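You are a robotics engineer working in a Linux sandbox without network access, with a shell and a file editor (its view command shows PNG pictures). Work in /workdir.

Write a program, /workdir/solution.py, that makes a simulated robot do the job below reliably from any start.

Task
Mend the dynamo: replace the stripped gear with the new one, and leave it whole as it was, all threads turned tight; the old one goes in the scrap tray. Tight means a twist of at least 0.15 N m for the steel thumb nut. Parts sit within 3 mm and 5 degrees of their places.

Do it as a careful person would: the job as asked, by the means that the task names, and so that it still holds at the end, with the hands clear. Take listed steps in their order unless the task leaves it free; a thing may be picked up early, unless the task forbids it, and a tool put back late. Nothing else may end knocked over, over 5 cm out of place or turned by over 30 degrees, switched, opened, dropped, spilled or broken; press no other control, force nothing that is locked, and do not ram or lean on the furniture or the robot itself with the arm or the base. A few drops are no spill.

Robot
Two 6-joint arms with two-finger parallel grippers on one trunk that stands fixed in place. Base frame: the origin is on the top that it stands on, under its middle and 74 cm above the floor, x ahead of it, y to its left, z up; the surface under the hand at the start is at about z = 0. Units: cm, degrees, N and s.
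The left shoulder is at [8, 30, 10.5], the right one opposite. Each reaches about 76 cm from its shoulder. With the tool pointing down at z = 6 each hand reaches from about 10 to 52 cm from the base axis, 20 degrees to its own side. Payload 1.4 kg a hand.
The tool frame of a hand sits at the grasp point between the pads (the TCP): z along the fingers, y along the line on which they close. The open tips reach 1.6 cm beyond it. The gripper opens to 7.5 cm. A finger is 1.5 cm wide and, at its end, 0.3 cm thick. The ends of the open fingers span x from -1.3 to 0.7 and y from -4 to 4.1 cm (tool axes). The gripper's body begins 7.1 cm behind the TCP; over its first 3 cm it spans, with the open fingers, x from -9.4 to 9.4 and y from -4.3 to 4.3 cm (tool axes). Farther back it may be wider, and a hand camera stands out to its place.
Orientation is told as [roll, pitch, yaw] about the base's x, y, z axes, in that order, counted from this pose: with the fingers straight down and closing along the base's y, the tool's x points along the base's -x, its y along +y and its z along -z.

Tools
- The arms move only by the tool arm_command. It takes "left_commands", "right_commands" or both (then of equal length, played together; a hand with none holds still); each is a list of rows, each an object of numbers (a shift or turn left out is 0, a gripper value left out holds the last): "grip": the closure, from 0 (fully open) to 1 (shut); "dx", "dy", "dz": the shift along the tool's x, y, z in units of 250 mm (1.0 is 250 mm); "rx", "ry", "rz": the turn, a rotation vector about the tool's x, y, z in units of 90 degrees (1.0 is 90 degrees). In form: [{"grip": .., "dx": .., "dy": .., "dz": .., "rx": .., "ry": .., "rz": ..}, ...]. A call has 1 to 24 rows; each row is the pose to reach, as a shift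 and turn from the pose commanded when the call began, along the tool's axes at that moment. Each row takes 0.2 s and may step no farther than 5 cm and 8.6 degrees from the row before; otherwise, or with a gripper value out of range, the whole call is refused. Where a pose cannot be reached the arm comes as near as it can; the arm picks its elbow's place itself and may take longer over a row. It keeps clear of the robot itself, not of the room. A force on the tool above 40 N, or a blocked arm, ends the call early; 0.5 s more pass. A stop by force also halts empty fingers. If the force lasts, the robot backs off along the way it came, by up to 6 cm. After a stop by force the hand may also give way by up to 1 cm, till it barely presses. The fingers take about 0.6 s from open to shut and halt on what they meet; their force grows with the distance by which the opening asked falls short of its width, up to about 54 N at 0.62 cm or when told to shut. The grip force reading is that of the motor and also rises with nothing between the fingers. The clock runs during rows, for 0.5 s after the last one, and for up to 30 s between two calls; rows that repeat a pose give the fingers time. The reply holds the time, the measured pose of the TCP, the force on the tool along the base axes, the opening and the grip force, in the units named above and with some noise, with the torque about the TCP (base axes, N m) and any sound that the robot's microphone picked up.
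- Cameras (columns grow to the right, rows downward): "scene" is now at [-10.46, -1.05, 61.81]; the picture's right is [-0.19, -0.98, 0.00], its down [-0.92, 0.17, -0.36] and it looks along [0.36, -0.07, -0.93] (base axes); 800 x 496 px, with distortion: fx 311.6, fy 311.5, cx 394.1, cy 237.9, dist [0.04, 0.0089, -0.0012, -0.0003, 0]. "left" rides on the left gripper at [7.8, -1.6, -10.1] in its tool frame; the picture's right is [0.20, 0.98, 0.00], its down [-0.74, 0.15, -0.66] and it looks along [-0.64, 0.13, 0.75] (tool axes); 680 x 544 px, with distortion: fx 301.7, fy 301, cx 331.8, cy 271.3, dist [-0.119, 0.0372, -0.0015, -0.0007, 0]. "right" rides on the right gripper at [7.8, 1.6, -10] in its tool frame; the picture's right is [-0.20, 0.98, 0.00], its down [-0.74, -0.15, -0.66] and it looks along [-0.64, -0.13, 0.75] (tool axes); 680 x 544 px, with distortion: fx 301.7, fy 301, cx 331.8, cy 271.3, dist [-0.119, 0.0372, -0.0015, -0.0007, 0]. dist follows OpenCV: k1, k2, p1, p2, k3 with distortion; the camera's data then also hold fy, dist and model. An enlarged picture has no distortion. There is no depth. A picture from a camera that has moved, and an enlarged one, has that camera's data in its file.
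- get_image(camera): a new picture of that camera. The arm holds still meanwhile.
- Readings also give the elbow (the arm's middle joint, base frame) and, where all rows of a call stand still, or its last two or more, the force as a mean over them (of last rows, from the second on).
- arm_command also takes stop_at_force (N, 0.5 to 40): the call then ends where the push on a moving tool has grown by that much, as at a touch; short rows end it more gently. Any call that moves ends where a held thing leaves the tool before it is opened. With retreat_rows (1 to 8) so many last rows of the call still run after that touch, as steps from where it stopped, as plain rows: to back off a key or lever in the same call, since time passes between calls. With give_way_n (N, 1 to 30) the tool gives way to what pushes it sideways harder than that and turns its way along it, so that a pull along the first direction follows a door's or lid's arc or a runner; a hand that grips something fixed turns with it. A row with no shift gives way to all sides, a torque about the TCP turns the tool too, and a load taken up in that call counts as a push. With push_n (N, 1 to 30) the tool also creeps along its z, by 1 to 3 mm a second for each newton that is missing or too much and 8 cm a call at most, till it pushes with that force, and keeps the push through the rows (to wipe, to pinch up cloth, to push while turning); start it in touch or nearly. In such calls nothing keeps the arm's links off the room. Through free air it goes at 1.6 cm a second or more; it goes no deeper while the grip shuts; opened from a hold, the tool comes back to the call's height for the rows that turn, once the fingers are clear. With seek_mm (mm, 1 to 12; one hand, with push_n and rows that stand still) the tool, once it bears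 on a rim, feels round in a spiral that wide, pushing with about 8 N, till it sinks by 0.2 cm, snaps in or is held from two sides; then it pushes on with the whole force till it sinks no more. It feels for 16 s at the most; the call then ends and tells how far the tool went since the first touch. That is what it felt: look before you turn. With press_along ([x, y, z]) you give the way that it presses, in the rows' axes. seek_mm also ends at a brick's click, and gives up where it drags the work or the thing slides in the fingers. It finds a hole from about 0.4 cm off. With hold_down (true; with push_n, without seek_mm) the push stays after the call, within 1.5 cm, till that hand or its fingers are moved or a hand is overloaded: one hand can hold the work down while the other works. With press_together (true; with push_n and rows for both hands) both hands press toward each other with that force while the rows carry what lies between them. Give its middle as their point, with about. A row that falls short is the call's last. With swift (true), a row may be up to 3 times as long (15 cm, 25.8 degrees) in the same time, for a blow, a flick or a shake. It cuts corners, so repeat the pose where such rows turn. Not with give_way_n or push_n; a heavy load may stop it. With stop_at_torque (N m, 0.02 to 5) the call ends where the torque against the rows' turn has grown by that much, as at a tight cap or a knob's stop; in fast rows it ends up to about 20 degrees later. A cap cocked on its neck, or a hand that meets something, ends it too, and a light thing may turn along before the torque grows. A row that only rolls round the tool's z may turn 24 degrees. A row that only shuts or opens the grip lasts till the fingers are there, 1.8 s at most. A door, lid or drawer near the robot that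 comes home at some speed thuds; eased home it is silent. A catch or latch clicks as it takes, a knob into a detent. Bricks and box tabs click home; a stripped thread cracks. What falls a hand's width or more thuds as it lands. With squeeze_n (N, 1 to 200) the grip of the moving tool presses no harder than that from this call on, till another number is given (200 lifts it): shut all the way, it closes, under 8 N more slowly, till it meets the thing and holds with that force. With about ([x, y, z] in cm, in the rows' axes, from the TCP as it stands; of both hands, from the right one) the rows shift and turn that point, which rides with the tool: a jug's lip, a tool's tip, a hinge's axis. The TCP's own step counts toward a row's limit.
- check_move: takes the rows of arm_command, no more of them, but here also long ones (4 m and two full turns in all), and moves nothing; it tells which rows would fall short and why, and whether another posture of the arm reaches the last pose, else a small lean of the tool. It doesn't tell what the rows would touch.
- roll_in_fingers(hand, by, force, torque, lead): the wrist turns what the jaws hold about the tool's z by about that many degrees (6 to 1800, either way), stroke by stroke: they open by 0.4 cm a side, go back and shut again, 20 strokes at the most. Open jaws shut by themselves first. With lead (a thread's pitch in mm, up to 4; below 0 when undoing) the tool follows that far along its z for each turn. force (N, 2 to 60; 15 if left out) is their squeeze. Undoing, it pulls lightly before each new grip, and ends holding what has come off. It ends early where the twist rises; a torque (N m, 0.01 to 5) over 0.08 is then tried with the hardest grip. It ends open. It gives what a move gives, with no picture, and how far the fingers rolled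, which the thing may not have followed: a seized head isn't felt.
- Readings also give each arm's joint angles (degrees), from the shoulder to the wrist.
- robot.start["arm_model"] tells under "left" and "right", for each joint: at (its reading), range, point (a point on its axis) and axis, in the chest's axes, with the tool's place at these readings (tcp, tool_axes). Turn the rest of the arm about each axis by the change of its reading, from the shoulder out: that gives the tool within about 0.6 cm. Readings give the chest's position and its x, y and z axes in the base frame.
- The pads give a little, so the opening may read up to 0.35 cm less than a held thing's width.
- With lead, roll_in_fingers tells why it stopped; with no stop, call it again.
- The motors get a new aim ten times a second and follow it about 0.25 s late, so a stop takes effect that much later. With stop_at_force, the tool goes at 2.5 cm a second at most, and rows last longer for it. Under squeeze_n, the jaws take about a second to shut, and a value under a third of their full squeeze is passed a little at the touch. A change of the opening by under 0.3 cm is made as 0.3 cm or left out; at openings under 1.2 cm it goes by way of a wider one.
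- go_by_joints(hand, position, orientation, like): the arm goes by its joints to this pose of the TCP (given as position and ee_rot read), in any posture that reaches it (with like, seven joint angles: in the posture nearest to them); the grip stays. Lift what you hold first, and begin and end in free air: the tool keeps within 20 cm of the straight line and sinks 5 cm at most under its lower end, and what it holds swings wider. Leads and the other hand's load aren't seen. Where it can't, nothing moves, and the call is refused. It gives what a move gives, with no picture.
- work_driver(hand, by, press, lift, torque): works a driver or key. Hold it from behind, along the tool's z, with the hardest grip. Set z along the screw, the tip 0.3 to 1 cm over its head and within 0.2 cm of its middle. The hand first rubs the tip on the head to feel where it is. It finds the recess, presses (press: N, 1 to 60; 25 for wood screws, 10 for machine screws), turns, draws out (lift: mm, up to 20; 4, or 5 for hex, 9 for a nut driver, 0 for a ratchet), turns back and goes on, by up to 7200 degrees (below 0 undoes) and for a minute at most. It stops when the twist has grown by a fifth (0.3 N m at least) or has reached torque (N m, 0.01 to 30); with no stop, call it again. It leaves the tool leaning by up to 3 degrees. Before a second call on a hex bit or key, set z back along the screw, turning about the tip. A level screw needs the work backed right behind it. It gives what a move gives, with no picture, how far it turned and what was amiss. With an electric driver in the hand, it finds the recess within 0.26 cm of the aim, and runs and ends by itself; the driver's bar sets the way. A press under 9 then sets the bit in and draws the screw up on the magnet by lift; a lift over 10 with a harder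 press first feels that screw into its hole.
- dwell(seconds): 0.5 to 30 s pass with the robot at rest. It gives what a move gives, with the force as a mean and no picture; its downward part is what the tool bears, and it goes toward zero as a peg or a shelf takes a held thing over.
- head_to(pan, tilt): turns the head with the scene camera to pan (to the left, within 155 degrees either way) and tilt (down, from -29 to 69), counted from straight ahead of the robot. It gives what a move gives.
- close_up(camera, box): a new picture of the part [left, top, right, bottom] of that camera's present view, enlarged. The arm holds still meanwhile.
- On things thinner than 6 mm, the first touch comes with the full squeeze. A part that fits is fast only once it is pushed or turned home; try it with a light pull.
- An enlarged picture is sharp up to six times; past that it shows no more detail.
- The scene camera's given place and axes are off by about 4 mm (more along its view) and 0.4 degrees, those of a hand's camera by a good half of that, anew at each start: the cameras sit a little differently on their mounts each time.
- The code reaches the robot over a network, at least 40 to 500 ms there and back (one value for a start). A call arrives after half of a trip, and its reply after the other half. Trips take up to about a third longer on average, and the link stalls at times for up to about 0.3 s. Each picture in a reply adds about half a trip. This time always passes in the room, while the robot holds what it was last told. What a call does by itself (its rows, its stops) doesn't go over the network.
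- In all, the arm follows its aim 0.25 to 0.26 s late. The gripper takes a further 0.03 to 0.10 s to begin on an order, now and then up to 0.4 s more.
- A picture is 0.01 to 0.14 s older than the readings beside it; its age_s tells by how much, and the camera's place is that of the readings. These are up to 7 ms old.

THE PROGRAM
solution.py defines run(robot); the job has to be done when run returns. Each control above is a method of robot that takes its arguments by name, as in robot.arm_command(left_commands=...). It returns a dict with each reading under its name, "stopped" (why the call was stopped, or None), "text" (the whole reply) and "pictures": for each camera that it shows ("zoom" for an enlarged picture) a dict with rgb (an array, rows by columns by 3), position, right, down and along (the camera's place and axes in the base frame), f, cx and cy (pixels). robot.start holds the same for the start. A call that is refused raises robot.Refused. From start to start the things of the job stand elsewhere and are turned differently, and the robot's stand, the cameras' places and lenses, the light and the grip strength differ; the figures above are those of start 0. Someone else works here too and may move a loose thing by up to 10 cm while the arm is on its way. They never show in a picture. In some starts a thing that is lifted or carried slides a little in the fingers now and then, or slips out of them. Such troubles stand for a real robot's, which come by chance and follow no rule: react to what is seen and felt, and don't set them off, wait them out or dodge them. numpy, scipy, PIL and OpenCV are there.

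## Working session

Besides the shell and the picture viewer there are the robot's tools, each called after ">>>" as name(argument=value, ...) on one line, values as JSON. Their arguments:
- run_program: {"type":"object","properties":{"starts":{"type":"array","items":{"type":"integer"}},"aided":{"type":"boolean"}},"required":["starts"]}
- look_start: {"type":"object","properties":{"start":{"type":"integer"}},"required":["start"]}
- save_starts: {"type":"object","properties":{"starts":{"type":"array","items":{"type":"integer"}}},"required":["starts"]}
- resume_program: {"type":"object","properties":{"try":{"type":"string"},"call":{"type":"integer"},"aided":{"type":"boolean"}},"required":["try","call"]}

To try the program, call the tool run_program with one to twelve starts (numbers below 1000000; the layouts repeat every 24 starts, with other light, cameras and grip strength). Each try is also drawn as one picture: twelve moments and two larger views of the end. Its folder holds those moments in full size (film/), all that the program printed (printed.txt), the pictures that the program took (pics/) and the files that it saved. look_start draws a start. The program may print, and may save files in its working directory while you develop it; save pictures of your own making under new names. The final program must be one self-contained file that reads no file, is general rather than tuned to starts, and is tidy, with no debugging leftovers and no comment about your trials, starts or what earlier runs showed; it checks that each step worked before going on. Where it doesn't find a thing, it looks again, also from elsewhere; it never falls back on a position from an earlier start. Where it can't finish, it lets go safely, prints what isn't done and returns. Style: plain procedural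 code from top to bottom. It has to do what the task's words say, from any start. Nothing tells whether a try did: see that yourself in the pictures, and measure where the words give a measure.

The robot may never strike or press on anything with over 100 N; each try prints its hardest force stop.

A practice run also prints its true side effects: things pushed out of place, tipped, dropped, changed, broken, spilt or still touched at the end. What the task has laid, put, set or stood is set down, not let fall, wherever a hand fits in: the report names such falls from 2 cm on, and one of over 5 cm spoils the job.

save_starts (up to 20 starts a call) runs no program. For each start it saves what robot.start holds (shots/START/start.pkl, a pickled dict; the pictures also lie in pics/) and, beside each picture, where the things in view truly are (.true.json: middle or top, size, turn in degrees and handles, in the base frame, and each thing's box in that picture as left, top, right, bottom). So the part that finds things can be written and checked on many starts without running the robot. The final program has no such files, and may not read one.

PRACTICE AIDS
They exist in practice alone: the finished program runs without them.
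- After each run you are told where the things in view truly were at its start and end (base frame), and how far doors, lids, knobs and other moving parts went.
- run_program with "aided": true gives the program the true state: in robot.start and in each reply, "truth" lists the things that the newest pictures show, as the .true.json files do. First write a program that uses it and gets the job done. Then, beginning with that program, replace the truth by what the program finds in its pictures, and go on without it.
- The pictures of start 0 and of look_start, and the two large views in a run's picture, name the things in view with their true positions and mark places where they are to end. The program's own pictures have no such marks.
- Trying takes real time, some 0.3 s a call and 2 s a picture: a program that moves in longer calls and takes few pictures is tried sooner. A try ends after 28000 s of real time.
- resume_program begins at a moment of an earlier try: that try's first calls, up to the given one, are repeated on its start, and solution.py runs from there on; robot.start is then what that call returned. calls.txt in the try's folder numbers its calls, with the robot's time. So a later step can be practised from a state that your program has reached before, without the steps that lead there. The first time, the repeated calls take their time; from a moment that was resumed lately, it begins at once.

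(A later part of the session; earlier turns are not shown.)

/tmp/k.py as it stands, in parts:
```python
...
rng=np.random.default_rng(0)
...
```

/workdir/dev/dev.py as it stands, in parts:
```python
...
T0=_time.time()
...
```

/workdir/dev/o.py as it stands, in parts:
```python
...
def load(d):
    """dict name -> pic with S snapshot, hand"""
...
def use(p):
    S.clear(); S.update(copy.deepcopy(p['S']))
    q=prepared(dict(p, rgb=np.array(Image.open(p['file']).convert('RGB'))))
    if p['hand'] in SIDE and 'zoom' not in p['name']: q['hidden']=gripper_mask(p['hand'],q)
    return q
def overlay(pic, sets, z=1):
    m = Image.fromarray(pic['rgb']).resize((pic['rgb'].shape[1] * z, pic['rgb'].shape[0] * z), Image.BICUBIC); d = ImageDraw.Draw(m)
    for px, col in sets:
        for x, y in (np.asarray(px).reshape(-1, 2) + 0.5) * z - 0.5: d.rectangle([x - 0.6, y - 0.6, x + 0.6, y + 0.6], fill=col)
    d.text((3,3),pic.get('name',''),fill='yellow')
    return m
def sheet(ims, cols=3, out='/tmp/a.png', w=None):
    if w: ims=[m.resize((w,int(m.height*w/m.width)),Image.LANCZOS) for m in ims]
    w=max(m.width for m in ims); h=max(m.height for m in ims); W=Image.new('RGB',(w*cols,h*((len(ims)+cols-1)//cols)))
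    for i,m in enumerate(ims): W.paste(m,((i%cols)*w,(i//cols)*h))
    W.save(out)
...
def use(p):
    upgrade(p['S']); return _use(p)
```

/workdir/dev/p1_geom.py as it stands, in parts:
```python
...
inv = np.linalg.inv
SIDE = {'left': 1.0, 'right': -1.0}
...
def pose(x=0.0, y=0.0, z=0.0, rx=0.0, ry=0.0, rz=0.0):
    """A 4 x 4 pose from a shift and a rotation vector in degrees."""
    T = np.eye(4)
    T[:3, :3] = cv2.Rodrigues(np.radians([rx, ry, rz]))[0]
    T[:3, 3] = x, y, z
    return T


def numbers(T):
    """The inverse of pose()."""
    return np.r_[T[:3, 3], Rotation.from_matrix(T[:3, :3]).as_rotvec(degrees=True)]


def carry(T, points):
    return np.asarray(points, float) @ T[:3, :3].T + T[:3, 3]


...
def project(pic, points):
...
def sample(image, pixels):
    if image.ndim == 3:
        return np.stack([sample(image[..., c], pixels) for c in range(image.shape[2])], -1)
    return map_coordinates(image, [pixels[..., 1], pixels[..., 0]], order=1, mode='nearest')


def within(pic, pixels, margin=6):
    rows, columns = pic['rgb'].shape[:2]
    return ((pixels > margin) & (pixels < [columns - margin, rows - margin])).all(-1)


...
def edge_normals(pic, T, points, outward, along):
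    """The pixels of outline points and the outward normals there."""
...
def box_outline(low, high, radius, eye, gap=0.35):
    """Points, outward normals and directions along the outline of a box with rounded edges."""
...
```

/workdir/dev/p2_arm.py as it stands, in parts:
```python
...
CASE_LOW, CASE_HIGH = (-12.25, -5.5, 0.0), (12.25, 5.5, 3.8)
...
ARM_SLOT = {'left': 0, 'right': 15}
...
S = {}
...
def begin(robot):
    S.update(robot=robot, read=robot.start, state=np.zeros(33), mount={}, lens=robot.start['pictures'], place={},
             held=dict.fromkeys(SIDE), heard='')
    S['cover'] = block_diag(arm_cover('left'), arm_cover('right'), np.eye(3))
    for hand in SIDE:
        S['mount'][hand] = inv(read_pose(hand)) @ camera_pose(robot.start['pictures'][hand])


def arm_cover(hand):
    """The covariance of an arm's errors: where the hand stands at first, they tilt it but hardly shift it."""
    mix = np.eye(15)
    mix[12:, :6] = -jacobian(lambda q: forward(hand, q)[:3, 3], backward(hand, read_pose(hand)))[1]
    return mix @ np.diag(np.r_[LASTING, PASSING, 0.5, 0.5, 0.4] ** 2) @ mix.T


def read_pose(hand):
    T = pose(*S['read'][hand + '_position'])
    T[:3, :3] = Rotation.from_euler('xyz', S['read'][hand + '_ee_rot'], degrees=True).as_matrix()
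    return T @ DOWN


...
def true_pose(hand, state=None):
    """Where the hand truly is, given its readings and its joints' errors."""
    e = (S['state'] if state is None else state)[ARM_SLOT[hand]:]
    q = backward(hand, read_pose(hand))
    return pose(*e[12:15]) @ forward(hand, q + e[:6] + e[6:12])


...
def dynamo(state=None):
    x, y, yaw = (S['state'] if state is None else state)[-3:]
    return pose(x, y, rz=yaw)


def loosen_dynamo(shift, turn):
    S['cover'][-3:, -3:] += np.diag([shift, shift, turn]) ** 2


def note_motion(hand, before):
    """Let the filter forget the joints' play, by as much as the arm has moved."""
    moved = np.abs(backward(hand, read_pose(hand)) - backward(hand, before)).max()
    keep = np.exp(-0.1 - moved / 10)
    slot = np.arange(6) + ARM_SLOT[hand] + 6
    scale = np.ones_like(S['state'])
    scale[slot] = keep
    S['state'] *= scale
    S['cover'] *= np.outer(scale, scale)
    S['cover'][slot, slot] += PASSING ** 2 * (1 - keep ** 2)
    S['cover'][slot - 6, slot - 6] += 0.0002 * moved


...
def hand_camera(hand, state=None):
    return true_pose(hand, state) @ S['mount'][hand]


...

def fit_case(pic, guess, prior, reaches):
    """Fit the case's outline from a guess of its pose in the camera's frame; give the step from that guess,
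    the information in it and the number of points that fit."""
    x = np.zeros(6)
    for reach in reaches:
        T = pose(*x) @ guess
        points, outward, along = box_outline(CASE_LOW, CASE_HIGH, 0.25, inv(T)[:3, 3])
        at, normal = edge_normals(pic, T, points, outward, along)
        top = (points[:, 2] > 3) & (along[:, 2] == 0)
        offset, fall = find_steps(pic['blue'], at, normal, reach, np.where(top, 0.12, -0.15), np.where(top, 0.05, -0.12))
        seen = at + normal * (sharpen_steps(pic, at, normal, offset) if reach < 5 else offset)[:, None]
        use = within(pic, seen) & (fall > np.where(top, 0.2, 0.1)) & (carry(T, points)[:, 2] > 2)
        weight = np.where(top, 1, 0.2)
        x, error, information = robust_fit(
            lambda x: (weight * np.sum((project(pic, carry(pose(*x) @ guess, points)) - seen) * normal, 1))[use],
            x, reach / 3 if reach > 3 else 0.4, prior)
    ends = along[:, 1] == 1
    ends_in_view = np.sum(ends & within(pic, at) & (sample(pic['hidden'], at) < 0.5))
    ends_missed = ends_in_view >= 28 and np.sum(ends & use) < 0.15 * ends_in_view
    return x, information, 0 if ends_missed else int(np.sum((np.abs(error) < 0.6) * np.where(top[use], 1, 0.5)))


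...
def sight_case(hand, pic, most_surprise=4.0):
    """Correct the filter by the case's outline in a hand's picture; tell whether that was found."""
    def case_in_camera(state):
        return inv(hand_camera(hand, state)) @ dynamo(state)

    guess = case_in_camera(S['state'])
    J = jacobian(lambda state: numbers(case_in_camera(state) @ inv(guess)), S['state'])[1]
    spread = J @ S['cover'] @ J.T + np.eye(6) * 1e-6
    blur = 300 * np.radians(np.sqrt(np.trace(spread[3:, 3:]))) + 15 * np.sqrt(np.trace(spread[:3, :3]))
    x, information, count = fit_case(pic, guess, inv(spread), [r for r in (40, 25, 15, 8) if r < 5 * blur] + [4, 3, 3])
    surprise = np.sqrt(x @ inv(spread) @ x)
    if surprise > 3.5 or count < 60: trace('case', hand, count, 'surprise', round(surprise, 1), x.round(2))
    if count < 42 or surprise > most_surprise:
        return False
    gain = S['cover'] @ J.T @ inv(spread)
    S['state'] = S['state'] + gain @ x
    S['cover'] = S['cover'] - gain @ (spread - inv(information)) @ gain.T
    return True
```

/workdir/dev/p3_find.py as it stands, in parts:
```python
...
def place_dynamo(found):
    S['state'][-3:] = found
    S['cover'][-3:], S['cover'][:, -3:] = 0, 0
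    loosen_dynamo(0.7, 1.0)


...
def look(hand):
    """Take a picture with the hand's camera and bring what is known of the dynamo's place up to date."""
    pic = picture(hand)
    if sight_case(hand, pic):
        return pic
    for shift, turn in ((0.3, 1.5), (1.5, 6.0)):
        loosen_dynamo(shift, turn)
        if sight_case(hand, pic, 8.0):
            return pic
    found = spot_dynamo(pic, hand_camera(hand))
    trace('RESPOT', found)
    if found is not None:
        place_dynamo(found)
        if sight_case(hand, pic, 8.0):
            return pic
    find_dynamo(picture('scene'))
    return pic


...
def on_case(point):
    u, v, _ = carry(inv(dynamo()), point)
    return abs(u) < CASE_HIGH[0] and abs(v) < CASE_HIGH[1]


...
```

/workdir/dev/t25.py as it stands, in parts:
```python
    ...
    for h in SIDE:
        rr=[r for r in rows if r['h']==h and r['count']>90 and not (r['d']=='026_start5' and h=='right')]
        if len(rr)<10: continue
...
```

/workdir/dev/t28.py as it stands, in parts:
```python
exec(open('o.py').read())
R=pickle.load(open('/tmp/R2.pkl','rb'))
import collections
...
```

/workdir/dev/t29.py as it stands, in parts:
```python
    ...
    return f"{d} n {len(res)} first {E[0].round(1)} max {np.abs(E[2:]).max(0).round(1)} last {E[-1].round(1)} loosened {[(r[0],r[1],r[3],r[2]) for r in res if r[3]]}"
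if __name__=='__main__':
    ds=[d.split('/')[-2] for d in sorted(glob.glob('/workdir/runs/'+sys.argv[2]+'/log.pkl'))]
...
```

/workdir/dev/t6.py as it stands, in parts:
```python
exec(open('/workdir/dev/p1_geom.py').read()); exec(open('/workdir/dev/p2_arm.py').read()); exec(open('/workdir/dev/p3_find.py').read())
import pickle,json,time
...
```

View /tmp/a.png

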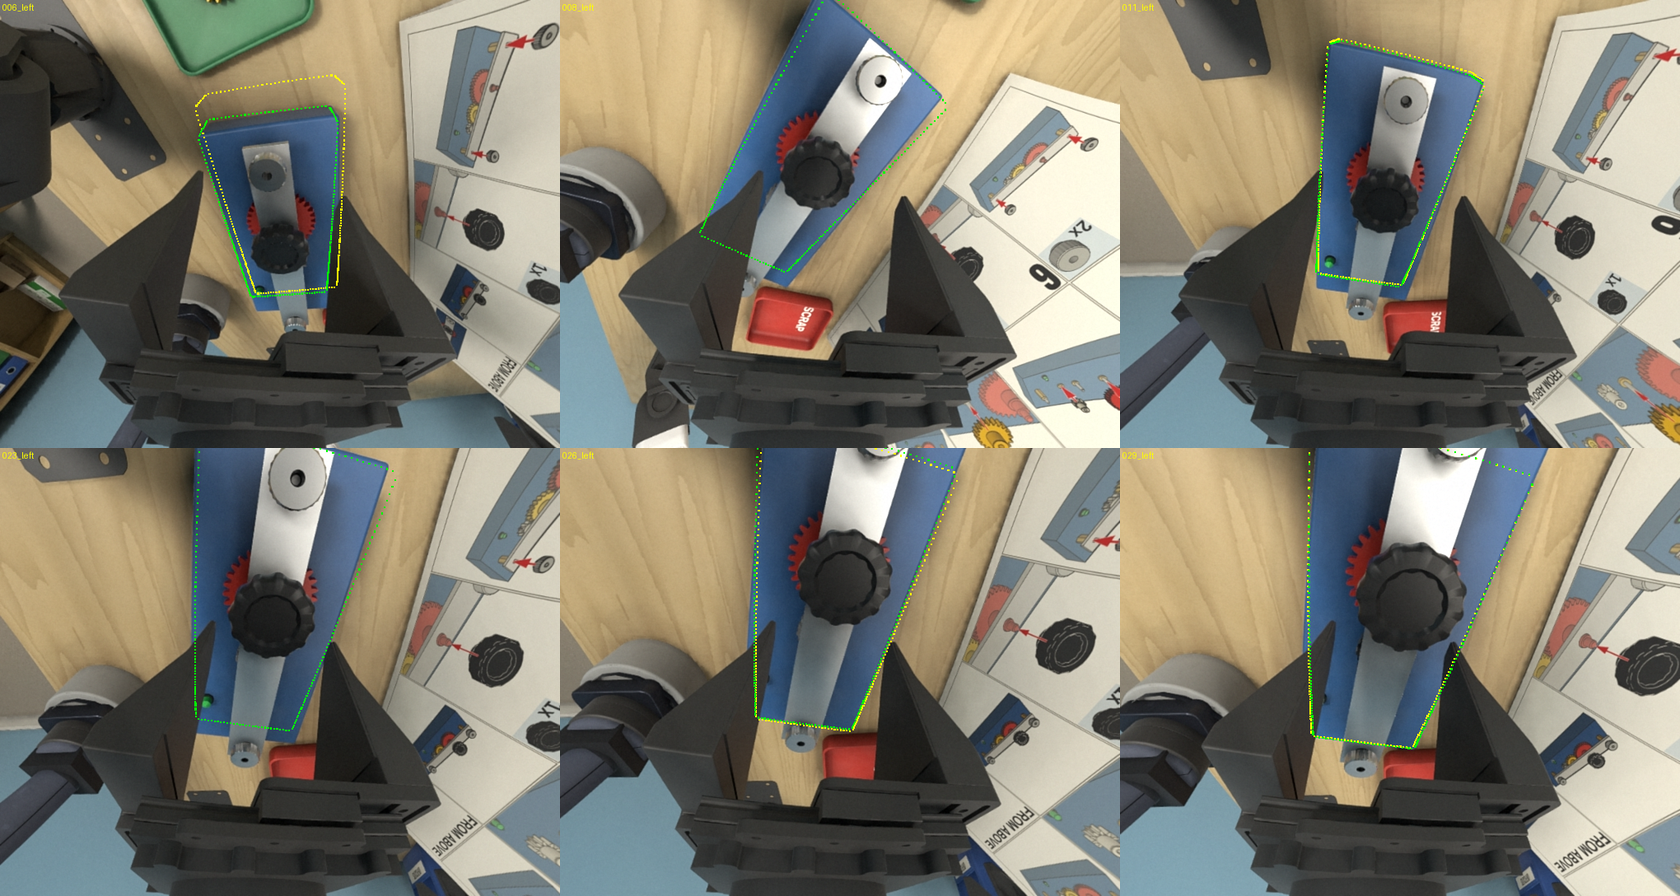

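```bash
cd /workdir/dev; awk '/===== 8/,/Traceback/' ../runs/027_start28/trace.txt | cut -c1-150 | head -48; python3 - <<'E'
import pickle
L=pickle.load(open('/workdir/runs/027_start28/log.pkl','rb'))
last=None
for i,(k,a,e) in enumerate(L):
    if 325<i<400 and e['pics']:
        t=[(t['centre'],t['yaw'],t.get('tilt')) for t in e['truth'] if 'nut' in t['name'] and t['centre'][1]>8]
        if t!=last: print(i,t); last=t
E
```

```text
[326 508s w693] ===== 8 screwing the left nut tight
[330 513s w697] spot nut 0.69 0.92 [18.31 17.27  3.8   0.    0.   23.48] [18.08 17.13  3.8   0.01 -0.02 23.48]
[333 514s w698] closely nut 0.97 [18.13 17.18  3.77 -0.13  0.24 23.48]
[335 519s w700]   lower 0.01 [0.1, 1.0, 1.2] True
[336 521s w701]   grip nut 2.45 21.1
[338 522s w703] in hand nut 1 0.91 [-0.12  0.05  0.08  0.1   0.42  0.82]
[340 524s w705] ODD left [18.2 17.1 10.6] stopped in row 1 (left hand): the held thing left the tool; the commanded pose is now the measured one [] w 
[345 528s w708] spot nut 0.77 0.5 [20.71 13.23  3.8   0.    0.   23.  ] [20.46 13.17  3.8   0.   -0.   23.  ]
[345 528s w708] spot nut 0.63 0.43 [22.6  13.36  0.    0.    0.   23.  ] [22.8  13.11  0.    0.02  0.01 23.  ]
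[345 528s w708] spot nut 0.6 0.12 [18.16 17.13  0.    0.    0.   23.  ] [18.7  17.12  0.    0.    0.   23.  ]
[345 528s w708] spot nut 0.31 0.28 [31.35 20.77  0.    0.    0.   23.  ] [31.63 20.91  0.   -0.   -0.   23.  ]
[347 529s w710] spot nut 0.6 0.29 [18.16 17.13  0.    0.    0.   23.  ] [18.89 17.37  0.    0.   -0.   23.  ]
[347 529s w710] spot nut 0.3 0.38 [31.21 21.98  0.    0.    0.   23.  ] [31.27 21.82 -0.    0.01  0.01 23.  ]
[349 531s w712] spot nut 0.8 0.8 [20.85 13.1   3.8   0.    0.   23.  ] [20.77 13.26  3.8  -0.01  0.01 23.  ]
[353 534s w715] closely nut 0.66 [20.87 13.23  3.39 -0.09  0.34 23.  ]
[355 538s w716]   lower 0.01 [-2.0, 0.8, -0.3] True
[356 541s w718]   grip nut 2.45 20.4
[358 542s w720] in hand nut 1 0.48 [-0.5  -0.01  0.17  0.09 -3.17  0.41]
[361 545s w724] in hand nut 1 0.51 [-0.45 -0.01  0.11  0.08 -3.36  0.41]
[364 546s w726] in hand nut 1 0.48 [-0.47 -0.01  0.14  0.04 -3.16  0.42]
[366 548s w729]   hover [[0.01, -0.09, 0.07]] [-0.3  0.5 -0.5]
[368 550s w731]   hover [[-0.01, -0.01, 0.0]] [ 0.2 -0.1  0. ]
[369 552s w732]   lower 0.22 [1.1, -0.4, 1.1] False
[371 556s w739] starting at [-9.8  -0.04  8.18] [-0.6  3.6  9.5] F [-0.6, 0.6, 6.2] T [0.11, 0.02, 0.08] w 2.45 21.2  
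[373 561s w746] starting at [-9.85 -0.15  8.36] [   4.4    2.6 -117.3] F [-3.4, 0.7, 7.8] T [-0.08, -0.04, 0.11] w 2.45 20.7  
[377 563s w752] raised 103 [-10.01  -0.07  -0.  ]
[377 563s w752] pulled 0.6 gap 0.47 [0.2, 0.2, -2.4]
[379 565s w754] raised 104 [-9.97 -0.04 -0.03]
[379 565s w754] pulled 1.2 gap 1.06 [1.0, -0.4, -1.4]
[383 574s w761] in hand nut 1 0.59 [-0.2   0.05 -0.11  0.1  -3.07  0.41]
[386 575s w764] in hand nut 1 0.63 [-0.17  0.05 -0.14 -0.06 -3.17  0.43]
[388 578s w766]   hover [[0.05, -0.03, 0.13]] [ 0.1  0.6 -0.3]
[390 580s w769]   hover [[-0.02, 0.02, -0.0]] [-0.  -0.   0.1]
[391 581s w770]   lower 0.01 [0.4, 0.3, 0.8] True
[393 585s w777] starting at [-9.87 -0.06  8.19] [0.  3.3 8.8] F [1.7, -2.5, 6.1] T [-0.02, 0.05, 0.08] w 2.45 20.2  
[395 590s w785] starting at [-9.97 -0.03  8.33] [   3.8    1.9 -118.5] F [-1.5, -2.2, 7.4] T [-0.01, 0.01, 0.08] w 2.45 21.6  
[399 592s w791] raised 104 [-9.93 -0.06 -0.01]
[399 592s w791] pulled 0.6 gap 0.52 [1.1, 0.6, -2.3]
[401 594s w794] raised 102 [-9.97  0.02 -0.04]
[401 594s w794] pulled 1.2 gap 1.08 [-0.9, 0.5, -1.1]
[405 603s w801] in hand nut 1 0.63 [-0.16  0.05 -0.13  0.01 -2.86  0.42]
[408 604s w804] in hand nut 1 0.59 [-0.16  0.05 -0.12 -0.16 -2.61  0.47]
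[410 606s w806]   hover [[-0.02, -0.03, -0.02]] [ 0.   0.4 -0.2]
[411 608s w807]   lower 0.06 [1.0, 0.5, 0.3] True
[413 612s w814] starting at [-9.91 -0.15  8.15] [-0.2  2.7  8.9] F [1.2, -1.8, 7.7] T [0.04, 0.1, 0.03] w 2.45 21.3  
[415 617s w822] starting at [-9.93  0.02  8.29] [   3.3    1.3 -118.9] F [-2.9, -1.1, 6.0] T [-0.06, -0.05, 0.08] w 2.45 20.8  
[419 619s w827] raised 102 [-9.95 -0.04 -0.01]
[419 619s w827] pulled 0.6 gap 0.55 [0.0, 1.2, -2.0]
326 [([17.9, 17.2, 4.5], 0.0, 0)]
338 [([17.9, 17.2, 6.5], 1.0, 0)]
345 [([20.7, 13.3, 4.5], 26.0, 180)]
358 [([20.7, 13.3, 6.4], 25.0, 180)]
361 [([14.4, 16.8, 9.3], 71.0, 180)]
364 [([14.6, 17.2, 8.2], 71.0, 177)]
366 [([14.5, 17.2, 8.2], 70.0, 176)]
368 [([14.5, 17.2, 8.2], 71.0, 177)]
370 [([14.5, 17.2, 7.8], 71.0, 177)]
372 [([14.5, 17.0, 7.2], -55.0, 180)]
375 [([14.5, 16.8, 7.2], 177.0, 179)]
377 [([14.4, 16.8, 7.6], 177.0, 179)]
379 [([14.4, 16.8, 8.2], 177.0, 179)]
383 [([14.4, 16.7, 9.6], 71.0, 176)]
386 [([14.4, 16.9, 8.4], 70.0, 179)]
388 [([14.5, 16.9, 8.6], 70.0, 180)]
390 [([14.5, 16.9, 8.5], 70.0, 179)]
392 [([14.5, 16.9, 7.9], 70.0, 179)]
394 [([14.4, 17.0, 7.2], -55.0, 180)]
397 [([14.5, 16.9, 7.2], 177.0, 180)]
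399 [([14.5, 17.0, 7.7], 177.0, 179)]
```

```bash
cd /workdir/dev; cat > t32.py <<'E'
exec(open('o.py').read())
import sys
P=load(sys.argv[1]); calls=[int(a) for a in sys.argv[2:]]
ims=[overlay(use(p),[]) for n,p in P.items() if p['call'] in calls]
sheet(ims,3,w=520)
E
python3 t32.py 027_start28 333 338 345 353 358 364
```

```text
(no output)
```

View /tmp/a.png

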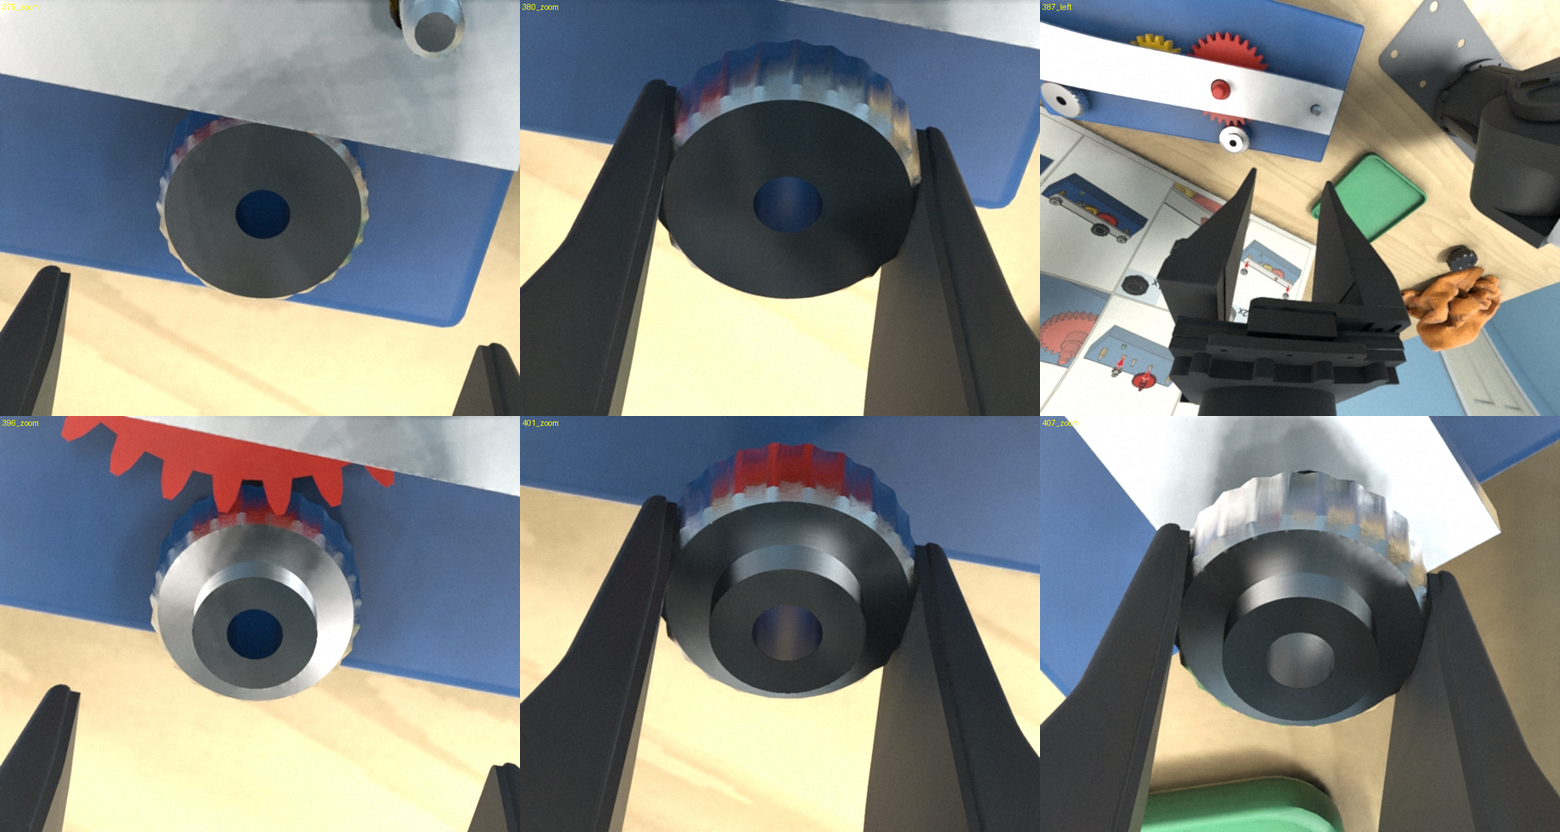

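```bash
cd /workdir/dev; cat > t33.py <<'E'
exec(open('o.py').read())
import sys
def trace(*a): pass
from multiprocessing import Pool
def contra(pic,T):
    points, outward, along = box_outline(CASE_LOW, CASE_HIGH, 0.25, inv(T)[:3, 3])
    at, normal = edge_normals(pic, T, points, outward, along)
    top = (points[:, 2] > 3) & (along[:, 2] == 0)
    vis=within(pic,at,8)&(carry(T, points)[:, 2] > 2)&(sample(pic['hidden'],at)<0.5)
    i=sample(pic['blue'],at-3*normal); o=sample(pic['blue'],at+3*normal)
    return int(np.sum(vis&(o>0.15)&(i>0.15))), int(np.sum(vis&top&(i<-0.12)&(o<-0.12))), int(vis.sum())
def work(d):
    P=load(d); rows=[]
    for n,p in P.items():
        if p['hand'] not in SIDE or 'zoom' in n: continue
        pic=use(p); h=p['hand']
        if not on_case(true_pose(h)[:3,3]) or not sight_case(h,pic,6): continue
        rows.append((d,n,*contra(pic,inv(hand_camera(h))@dynamo())))
    return rows
if __name__=='__main__':
    ds=[d.split('/')[-1] for d in sorted(glob.glob('/workdir/runs/02[67]_*'))]
    with Pool(2) as pool: R=sum(pool.map(work,ds),[])
    pickle.dump(R,open('/tmp/R2.pkl','wb'))
    bad=lambda r: r[0]=='027_start27' or (r[0]=='026_start5' and 'right' in r[1])
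    print('bad',[(r[1],*r[2:]) for r in R if bad(r)])
    G=[r for r in R if not bad(r)]; print(len(G))
    print(np.histogram([r[2]+r[3] for r in G],[0,1,3,5,7,9,11,13,15,20,100])[0])
    for r in sorted(G,key=lambda r:-r[2]-r[3])[:14]: print(r)
E
time OMP_NUM_THREADS=1 python3 t33.py; python3 - <<'E'
import pickle
L=pickle.load(open('/workdir/runs/027_start28/log.pkl','rb'))
print([t for t in L[345][2]['truth'] if 'nut' in t['name'] or 'knob' in t['name'] or 'bar' in t['name'] or 'new' in t['name']])
E
```

```text
bad [('148_right', 0, 35, 89), ('150_right', 0, 24, 81), ('006_left', 34, 0, 168), ('011_left', 64, 0, 197), ('026_left', 19, 0, 125), ('029_left', 16, 3, 113), ('034_left', 20, 0, 134), ('036_left', 15, 2, 113), ('043_left', 19, 0, 127), ('045_left', 16, 2, 115)]
2063
[1925  132    6    0    0    0    0    0    0    0]
('026_start0', '283_left', 0, 3, 96)
('026_start0', '286_left', 0, 3, 96)
('026_start18', '214_right', 3, 0, 92)
('027_start30', '257_right', 0, 3, 100)
('027_start30', '260_right', 0, 3, 99)
('027_start33', '184_right', 3, 0, 105)
('026_start0', '303_left', 0, 2, 99)
('026_start11', '209_right', 2, 0, 158)
('026_start11', '313_left', 0, 2, 102)
('026_start16', '288_left', 0, 2, 91)
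('026_start16', '291_left', 0, 2, 91)
('026_start16', '307_left', 0, 2, 95)
('026_start17', '248_right', 0, 2, 106)
('026_start17', '306_left', 0, 2, 101)
[{'name': 'new gear', 'centre': [18.9, 6.2, 4.9], 'size': [4.3, 4.3, 1.8], 'yaw': -20.0, 'tilt': 0, 'foot_top_z': [4.0, 5.8]}, {'name': 'cover bar', 'centre': [18.3, 7.6, 6.2], 'size': [23.0, 3.2, 0.5], 'yaw': -67.0, 'tilt': 0, 'foot_top_z': [6.0, 6.5]}, {'name': 'steel thumb nut', 'centre': [20.7, 13.3, 4.5], 'size': [2.5, 2.5, 1.4], 'yaw': 26.0, 'tilt': 180, 'foot_top_z': [3.8, 5.3]}, {'name': 'steel thumb nut', 'centre': [24.9, 0.6, 4.5], 'size': [2.5, 2.5, 1.4], 'yaw': -24.0, 'tilt': 0, 'foot_top_z': [3.8, 5.3]}, {'name': 'hand knob', 'centre': [19.8, 52.0, 1.1], 'size': [4.6, 4.6, 2.2], 'yaw': -2.0, 'tilt': 0, 'foot_top_z': [0.0, 2.3]}]
real	1m15.548s
user	2m15.008s
sys	0m1.389s
```

```bash
cd /workdir/dev; python3 - <<'E'
def sub(f,a,b):
    s=open(f).read(); assert s.count(a)==1,(f,a,s.count(a)); open(f,'w').write(s.replace(a,b))
f='p2_arm.py'
sub(f,'''    ends = along[:, 1] == 1
    ends_in_view = np.sum(ends & within(pic, at) & (sample(pic['hidden'], at) < 0.5))
    ends_missed = ends_in_view >= 28 and np.sum(ends & use) < 0.15 * ends_in_view
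    return x, information, 0 if ends_missed else int(np.sum((np.abs(error) < 0.6) * np.where(top[use], 1, 0.5)))
''','''    sides = sample(pic['blue'], np.array([at - 3 * normal, at + 3 * normal]))
    astray = ((sides > 0.15).all(0) | (sides < -0.12).all(0) & top) & within(pic, at) & (sample(pic['hidden'], at) < 0.5)
    return x, information, int(np.sum((np.abs(error) < 0.6) * np.where(top[use], 1, 0.5))) * (astray.sum() < 9)
''')
sub(f,'''def fit_case(pic, guess, prior, reaches):
    """Fit the case's outline from a guess of its pose in the camera's frame; give the step from that guess,
    the information in it and the number of points that fit."""
    x = np.zeros(6)
''','''def fit_case(pic, guess, prior, reaches, x=np.zeros(6)):
    """Fit the case's outline from a guess of its pose in the camera's frame; give the step from that guess, the
    information in it and the number of points that fit, which is none where the outline runs through even colour."""
''')
sub(f,'''    x, information, count = fit_case(pic, guess, inv(spread), [r for r in (40, 25, 15, 8) if r < 5 * blur] + [4, 3, 3])
''','''    reaches = [r for r in (40, 25, 15, 8) if r < 5 * blur] + [4, 3, 3]
    variances, axes = np.linalg.eigh(spread)
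    strides = 1.5 * (axes * np.sqrt(variances)).T[2:] if blur > 15 else np.zeros((0, 6))
    x, information, count = max((fit_case(pic, guess, inv(spread), reaches, start) for start in [np.zeros(6), *strides, *-strides]),
                                key=lambda fit: fit[2])
''')
sub(f,'''def note_motion(''','''def loosen_arm(hand, share):
    slot = slice(ARM_SLOT[hand], ARM_SLOT[hand] + 15)
    S['cover'][slot, slot] += share ** 2 * S['doubt'][hand]


def note_motion(''')
sub(f,'''             held=dict.fromkeys(SIDE), heard='')
    S['cover'] = block_diag(arm_cover('left'), arm_cover('right'), np.eye(3))
''','''             held=dict.fromkeys(SIDE), heard='')
    S['doubt'] = {hand: arm_cover(hand) for hand in SIDE}
    S['cover'] = block_diag(S['doubt']['left'], S['doubt']['right'], np.eye(3))
''')
sub('p3_find.py','''    for shift, turn in ((0.3, 1.5), (1.5, 6.0)):
        loosen_dynamo(shift, turn)
''','''    for shift, turn, share in ((0.3, 1.5, 0.0), (1.5, 6.0, 0.0), (0.0, 0.0, 0.7)):
        loosen_dynamo(shift, turn)
        loosen_arm(hand, share)
''')
E
cat > t34.py <<'E'
# stress test of the first looks: random wrong initial states
exec(open('o.py').read())
import sys,time
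from multiprocessing import Pool
def trace(*a): pass
class Rb: pass
def work(d):
    P=load(d); L=pickle.load(open(f'/workdir/runs/{d}/log.pkl','rb')); rng=np.random.default_rng(1)
    rb=Rb(); st=dict(L[0][2]); st['pictures']={c:dict(p,rgb=np.array(Image.open(f'/workdir/runs/{d}/pics/000_{c}.png').convert('RGB'))) for c,p in st['pics'].items()}; rb.start=st
    out=[]
    for h in SIDE:
        ps=[p for n,p in P.items() if p['hand']==h and 'zoom' not in n][1:4]
        if len(ps)<3: continue
        pics=[use(p) for p in ps]; mount=dict(S['mount']); res=[]
        for trial in range(4):
            S.clear(); begin(rb); S['mount']=mount; t=[t for t in ps[0]['truth'] if t['name']=='dynamo case'][0]
            place_dynamo([*t['centre'][:2],t['yaw']])
            if trial: S['state']=S['state']+0.8*rng.multivariate_normal(np.zeros(33),S['cover'])
            how=''
            for p,pic in zip(ps,pics):
                b=read_pose(h); S['read']=p['S']['read']; note_motion(h,b)
                ok=sight_case(h,pic); how+='.' if ok else ''
                if not ok:
                    for k,(sh,tu,sa) in enumerate(((0.3,1.5,0),(1.5,6.0,0),(0,0,0.7))):
                        loosen_dynamo(sh,tu); loosen_arm(h,sa)
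                        if sight_case(h,pic,8.0): ok=True; how+=str(k); break
                    else: how+='X'
            T=inv(dynamo())@true_pose(h)
            if trial==0: T0=T
            e=numbers(inv(T0)@T); res.append(how+('' if np.abs(e[:3]).max()<0.06 and np.abs(e[3:]).max()<0.3 else f'!{np.abs(e[:3]).max():.2f}/{np.abs(e[3:]).max():.1f}'))
        out.append(h[0]+' '+' '.join(res))
    return d+'  '+' | '.join(out)
if __name__=='__main__':
    ds=[d.split('/')[-2] for d in sorted(glob.glob('/workdir/runs/'+sys.argv[1]+'/log.pkl'))]
    with Pool(2) as pool:
        for s in pool.map(work,ds): print(s[:330])
E
time OMP_NUM_THREADS=1 python3 t34.py '02[67]_*'
```

```text
026_start0  l ... ... ... ... | r ... ... ... ...
026_start11  l ... ... ... ... | r ... ... ... 0..
026_start15  l ... ... ... ... | r ... ... ... ...
026_start16  l ... ... ... ... | r ... ... ... ...
026_start17  l ... ... ... ... | r ... ...!0.06/0.3 ... ...
026_start18  l ... ... ... ... | r ... ...!0.07/0.4 ... ...
026_start19  l ... ... ... ... | r .0. .0.!0.10/0.5 .0. ...
026_start2  l ... ... ...!0.14/0.8 ...!0.09/0.5 | r ... ... ... ...
026_start5  l ... .0. .0. ... | r ... ... ... ...
027_start15  l ... ... ... ... | r ... ... ... ...
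027_start24  l ... ... ... ... | r ... ... ... ...
027_start25  l ... ... ... ... | r ... ... ... ...
027_start26  l ... ... ...!0.09/0.5 ...!0.16/0.9 | r ... ... ... ...
027_start27  l X.. X.. X.. X..
027_start28  l ... ... ... ... | r ... ...!0.09/0.5 ... ...!0.08/0.5
027_start30  l ... ... ... ... | r ... ... ... ...
027_start31  l ... ... ... ... | r ... ... ... ...
027_start32  l ... ... ... ... | r ... ... ... ...
027_start33  l ... ... ... ... | r ... ... ... ...
027_start34  l ... ... ... .0. | r ... ...!0.08/0.4 ...!0.10/0.5 ...
027_start5  l .0. .0. .0. .0. | r ... ... ... ...<string>:182: RuntimeWarning: invalid value encountered in sqrt

real	0m51.239s
user	1m28.821s
sys	0m0.545s
```

```bash
cd /workdir/dev; cat > t35.py <<'E'
exec(open('o.py').read())
P=load('027_start27'); p=P['006_left']; pic=use(p); h='left'
print(p['S']['read']['left_position'],p['S']['read']['left_ee_rot'], p.get('age_s'), p['f'],p['dist'])
guess=inv(hand_camera(h))@dynamo()
ims=[]
for st in ([0.26,2.56,1.93,2.18,-1.55,0.85],[0.26,2.0,1.0,-2,-1.55,0.85],[0.26,1.5,0.5,-4,-1.55,0.85]):
    x,info,c=fit_case(pic,guess,np.eye(6)/100,(25,15,8,4,3,3),np.array(st,float)); print(x,c)
    T=pose(*x)@guess
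    pts,outw,al=box_outline(CASE_LOW,CASE_HIGH,0.25,inv(T)[:3,3])
    ims.append(overlay(pic,[(project(pic,carry(T,pts)),'lime')],3).crop((650,330,1350,1180)))
ims[2]=Image.fromarray(np.uint8(np.clip(pic['blue']*400+128,0,255))).resize((2040,1632)).crop((650,330,1350,1180)).convert('RGB')
sheet(ims,3,w=560)
E
python3 t35.py
```

```text
[20.23, 17.35, 12.91] [0.0, -0.1, -123.4] 0.045 301.7 [-0.119  0.037 -0.002 -0.001  0.   ]
[-1.129  0.707  0.859 -3.206  2.378  1.394] 130
[-1.129  0.707  0.859 -3.205  2.377  1.395] 130
[-1.129  0.708  0.859 -3.204  2.378  1.395] 130
```

View /tmp/a.png

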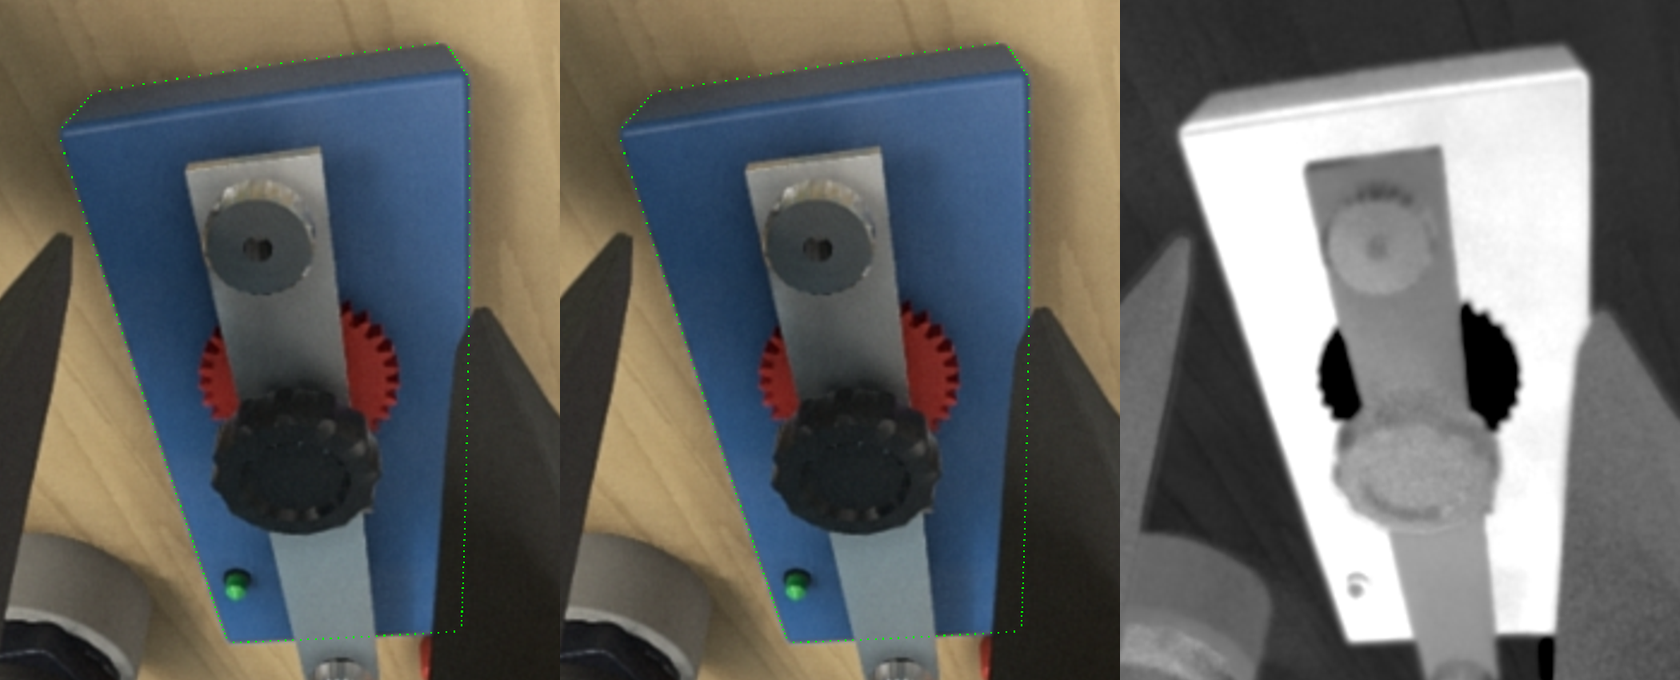

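```bash
cd /workdir; ls; ls dev; wc -l dev/p*.py dev/dev.py dev/full.py; cat dev/mk.sh; cat dev/full.py
```

```text
dev
pics
runs
shots
solution.py
start0
dev.py
e1.py
e10.py
e11.py
e12.py
e13.py
e14.py
e15.py
e16.py
e17.py
e18.py
e2.py
e3.py
e4.py
e5.py
e6.py
e7.py
e8.py
e9.py
full.py
kin.py
lg.py
lib0.py
mk.sh
mont.py
names.py
o.py
off.py
old
p1_geom.py
p2_arm.py
p3_find.py
p4_handle.py
p5_job.py
t1.py
t10.py
t11.py
t12.py
t13.py
t14.py
t15.py
t16.py
t17.py
t2.py
t20.py
t21.py
t22.py
t23.py
t24.py
t25.py
t26.py
t27.py
t28.py
t29.py
t3.py
t30.py
t31.py
t32.py
t33.py
t34.py
t35.py
t4.py
t5.py
t6.py
t7.py
t8.py
t9.py
tmp.py
vis0.py
  218 dev/p1_geom.py
  301 dev/p2_arm.py
  279 dev/p3_find.py
  326 dev/p4_handle.py
  351 dev/p5_job.py
   61 dev/dev.py
    3 dev/full.py
 1539 total
#!/bin/bash
cd /workdir/dev; cat p[0-9]_*.py dev.py "$@" > ../solution.py; python3 -c "import ast;ast.parse(open('../solution.py').read())"
def body(robot):
    begin(robot); steps_from(robot)
def run(robot): dev_run(robot,body)
```

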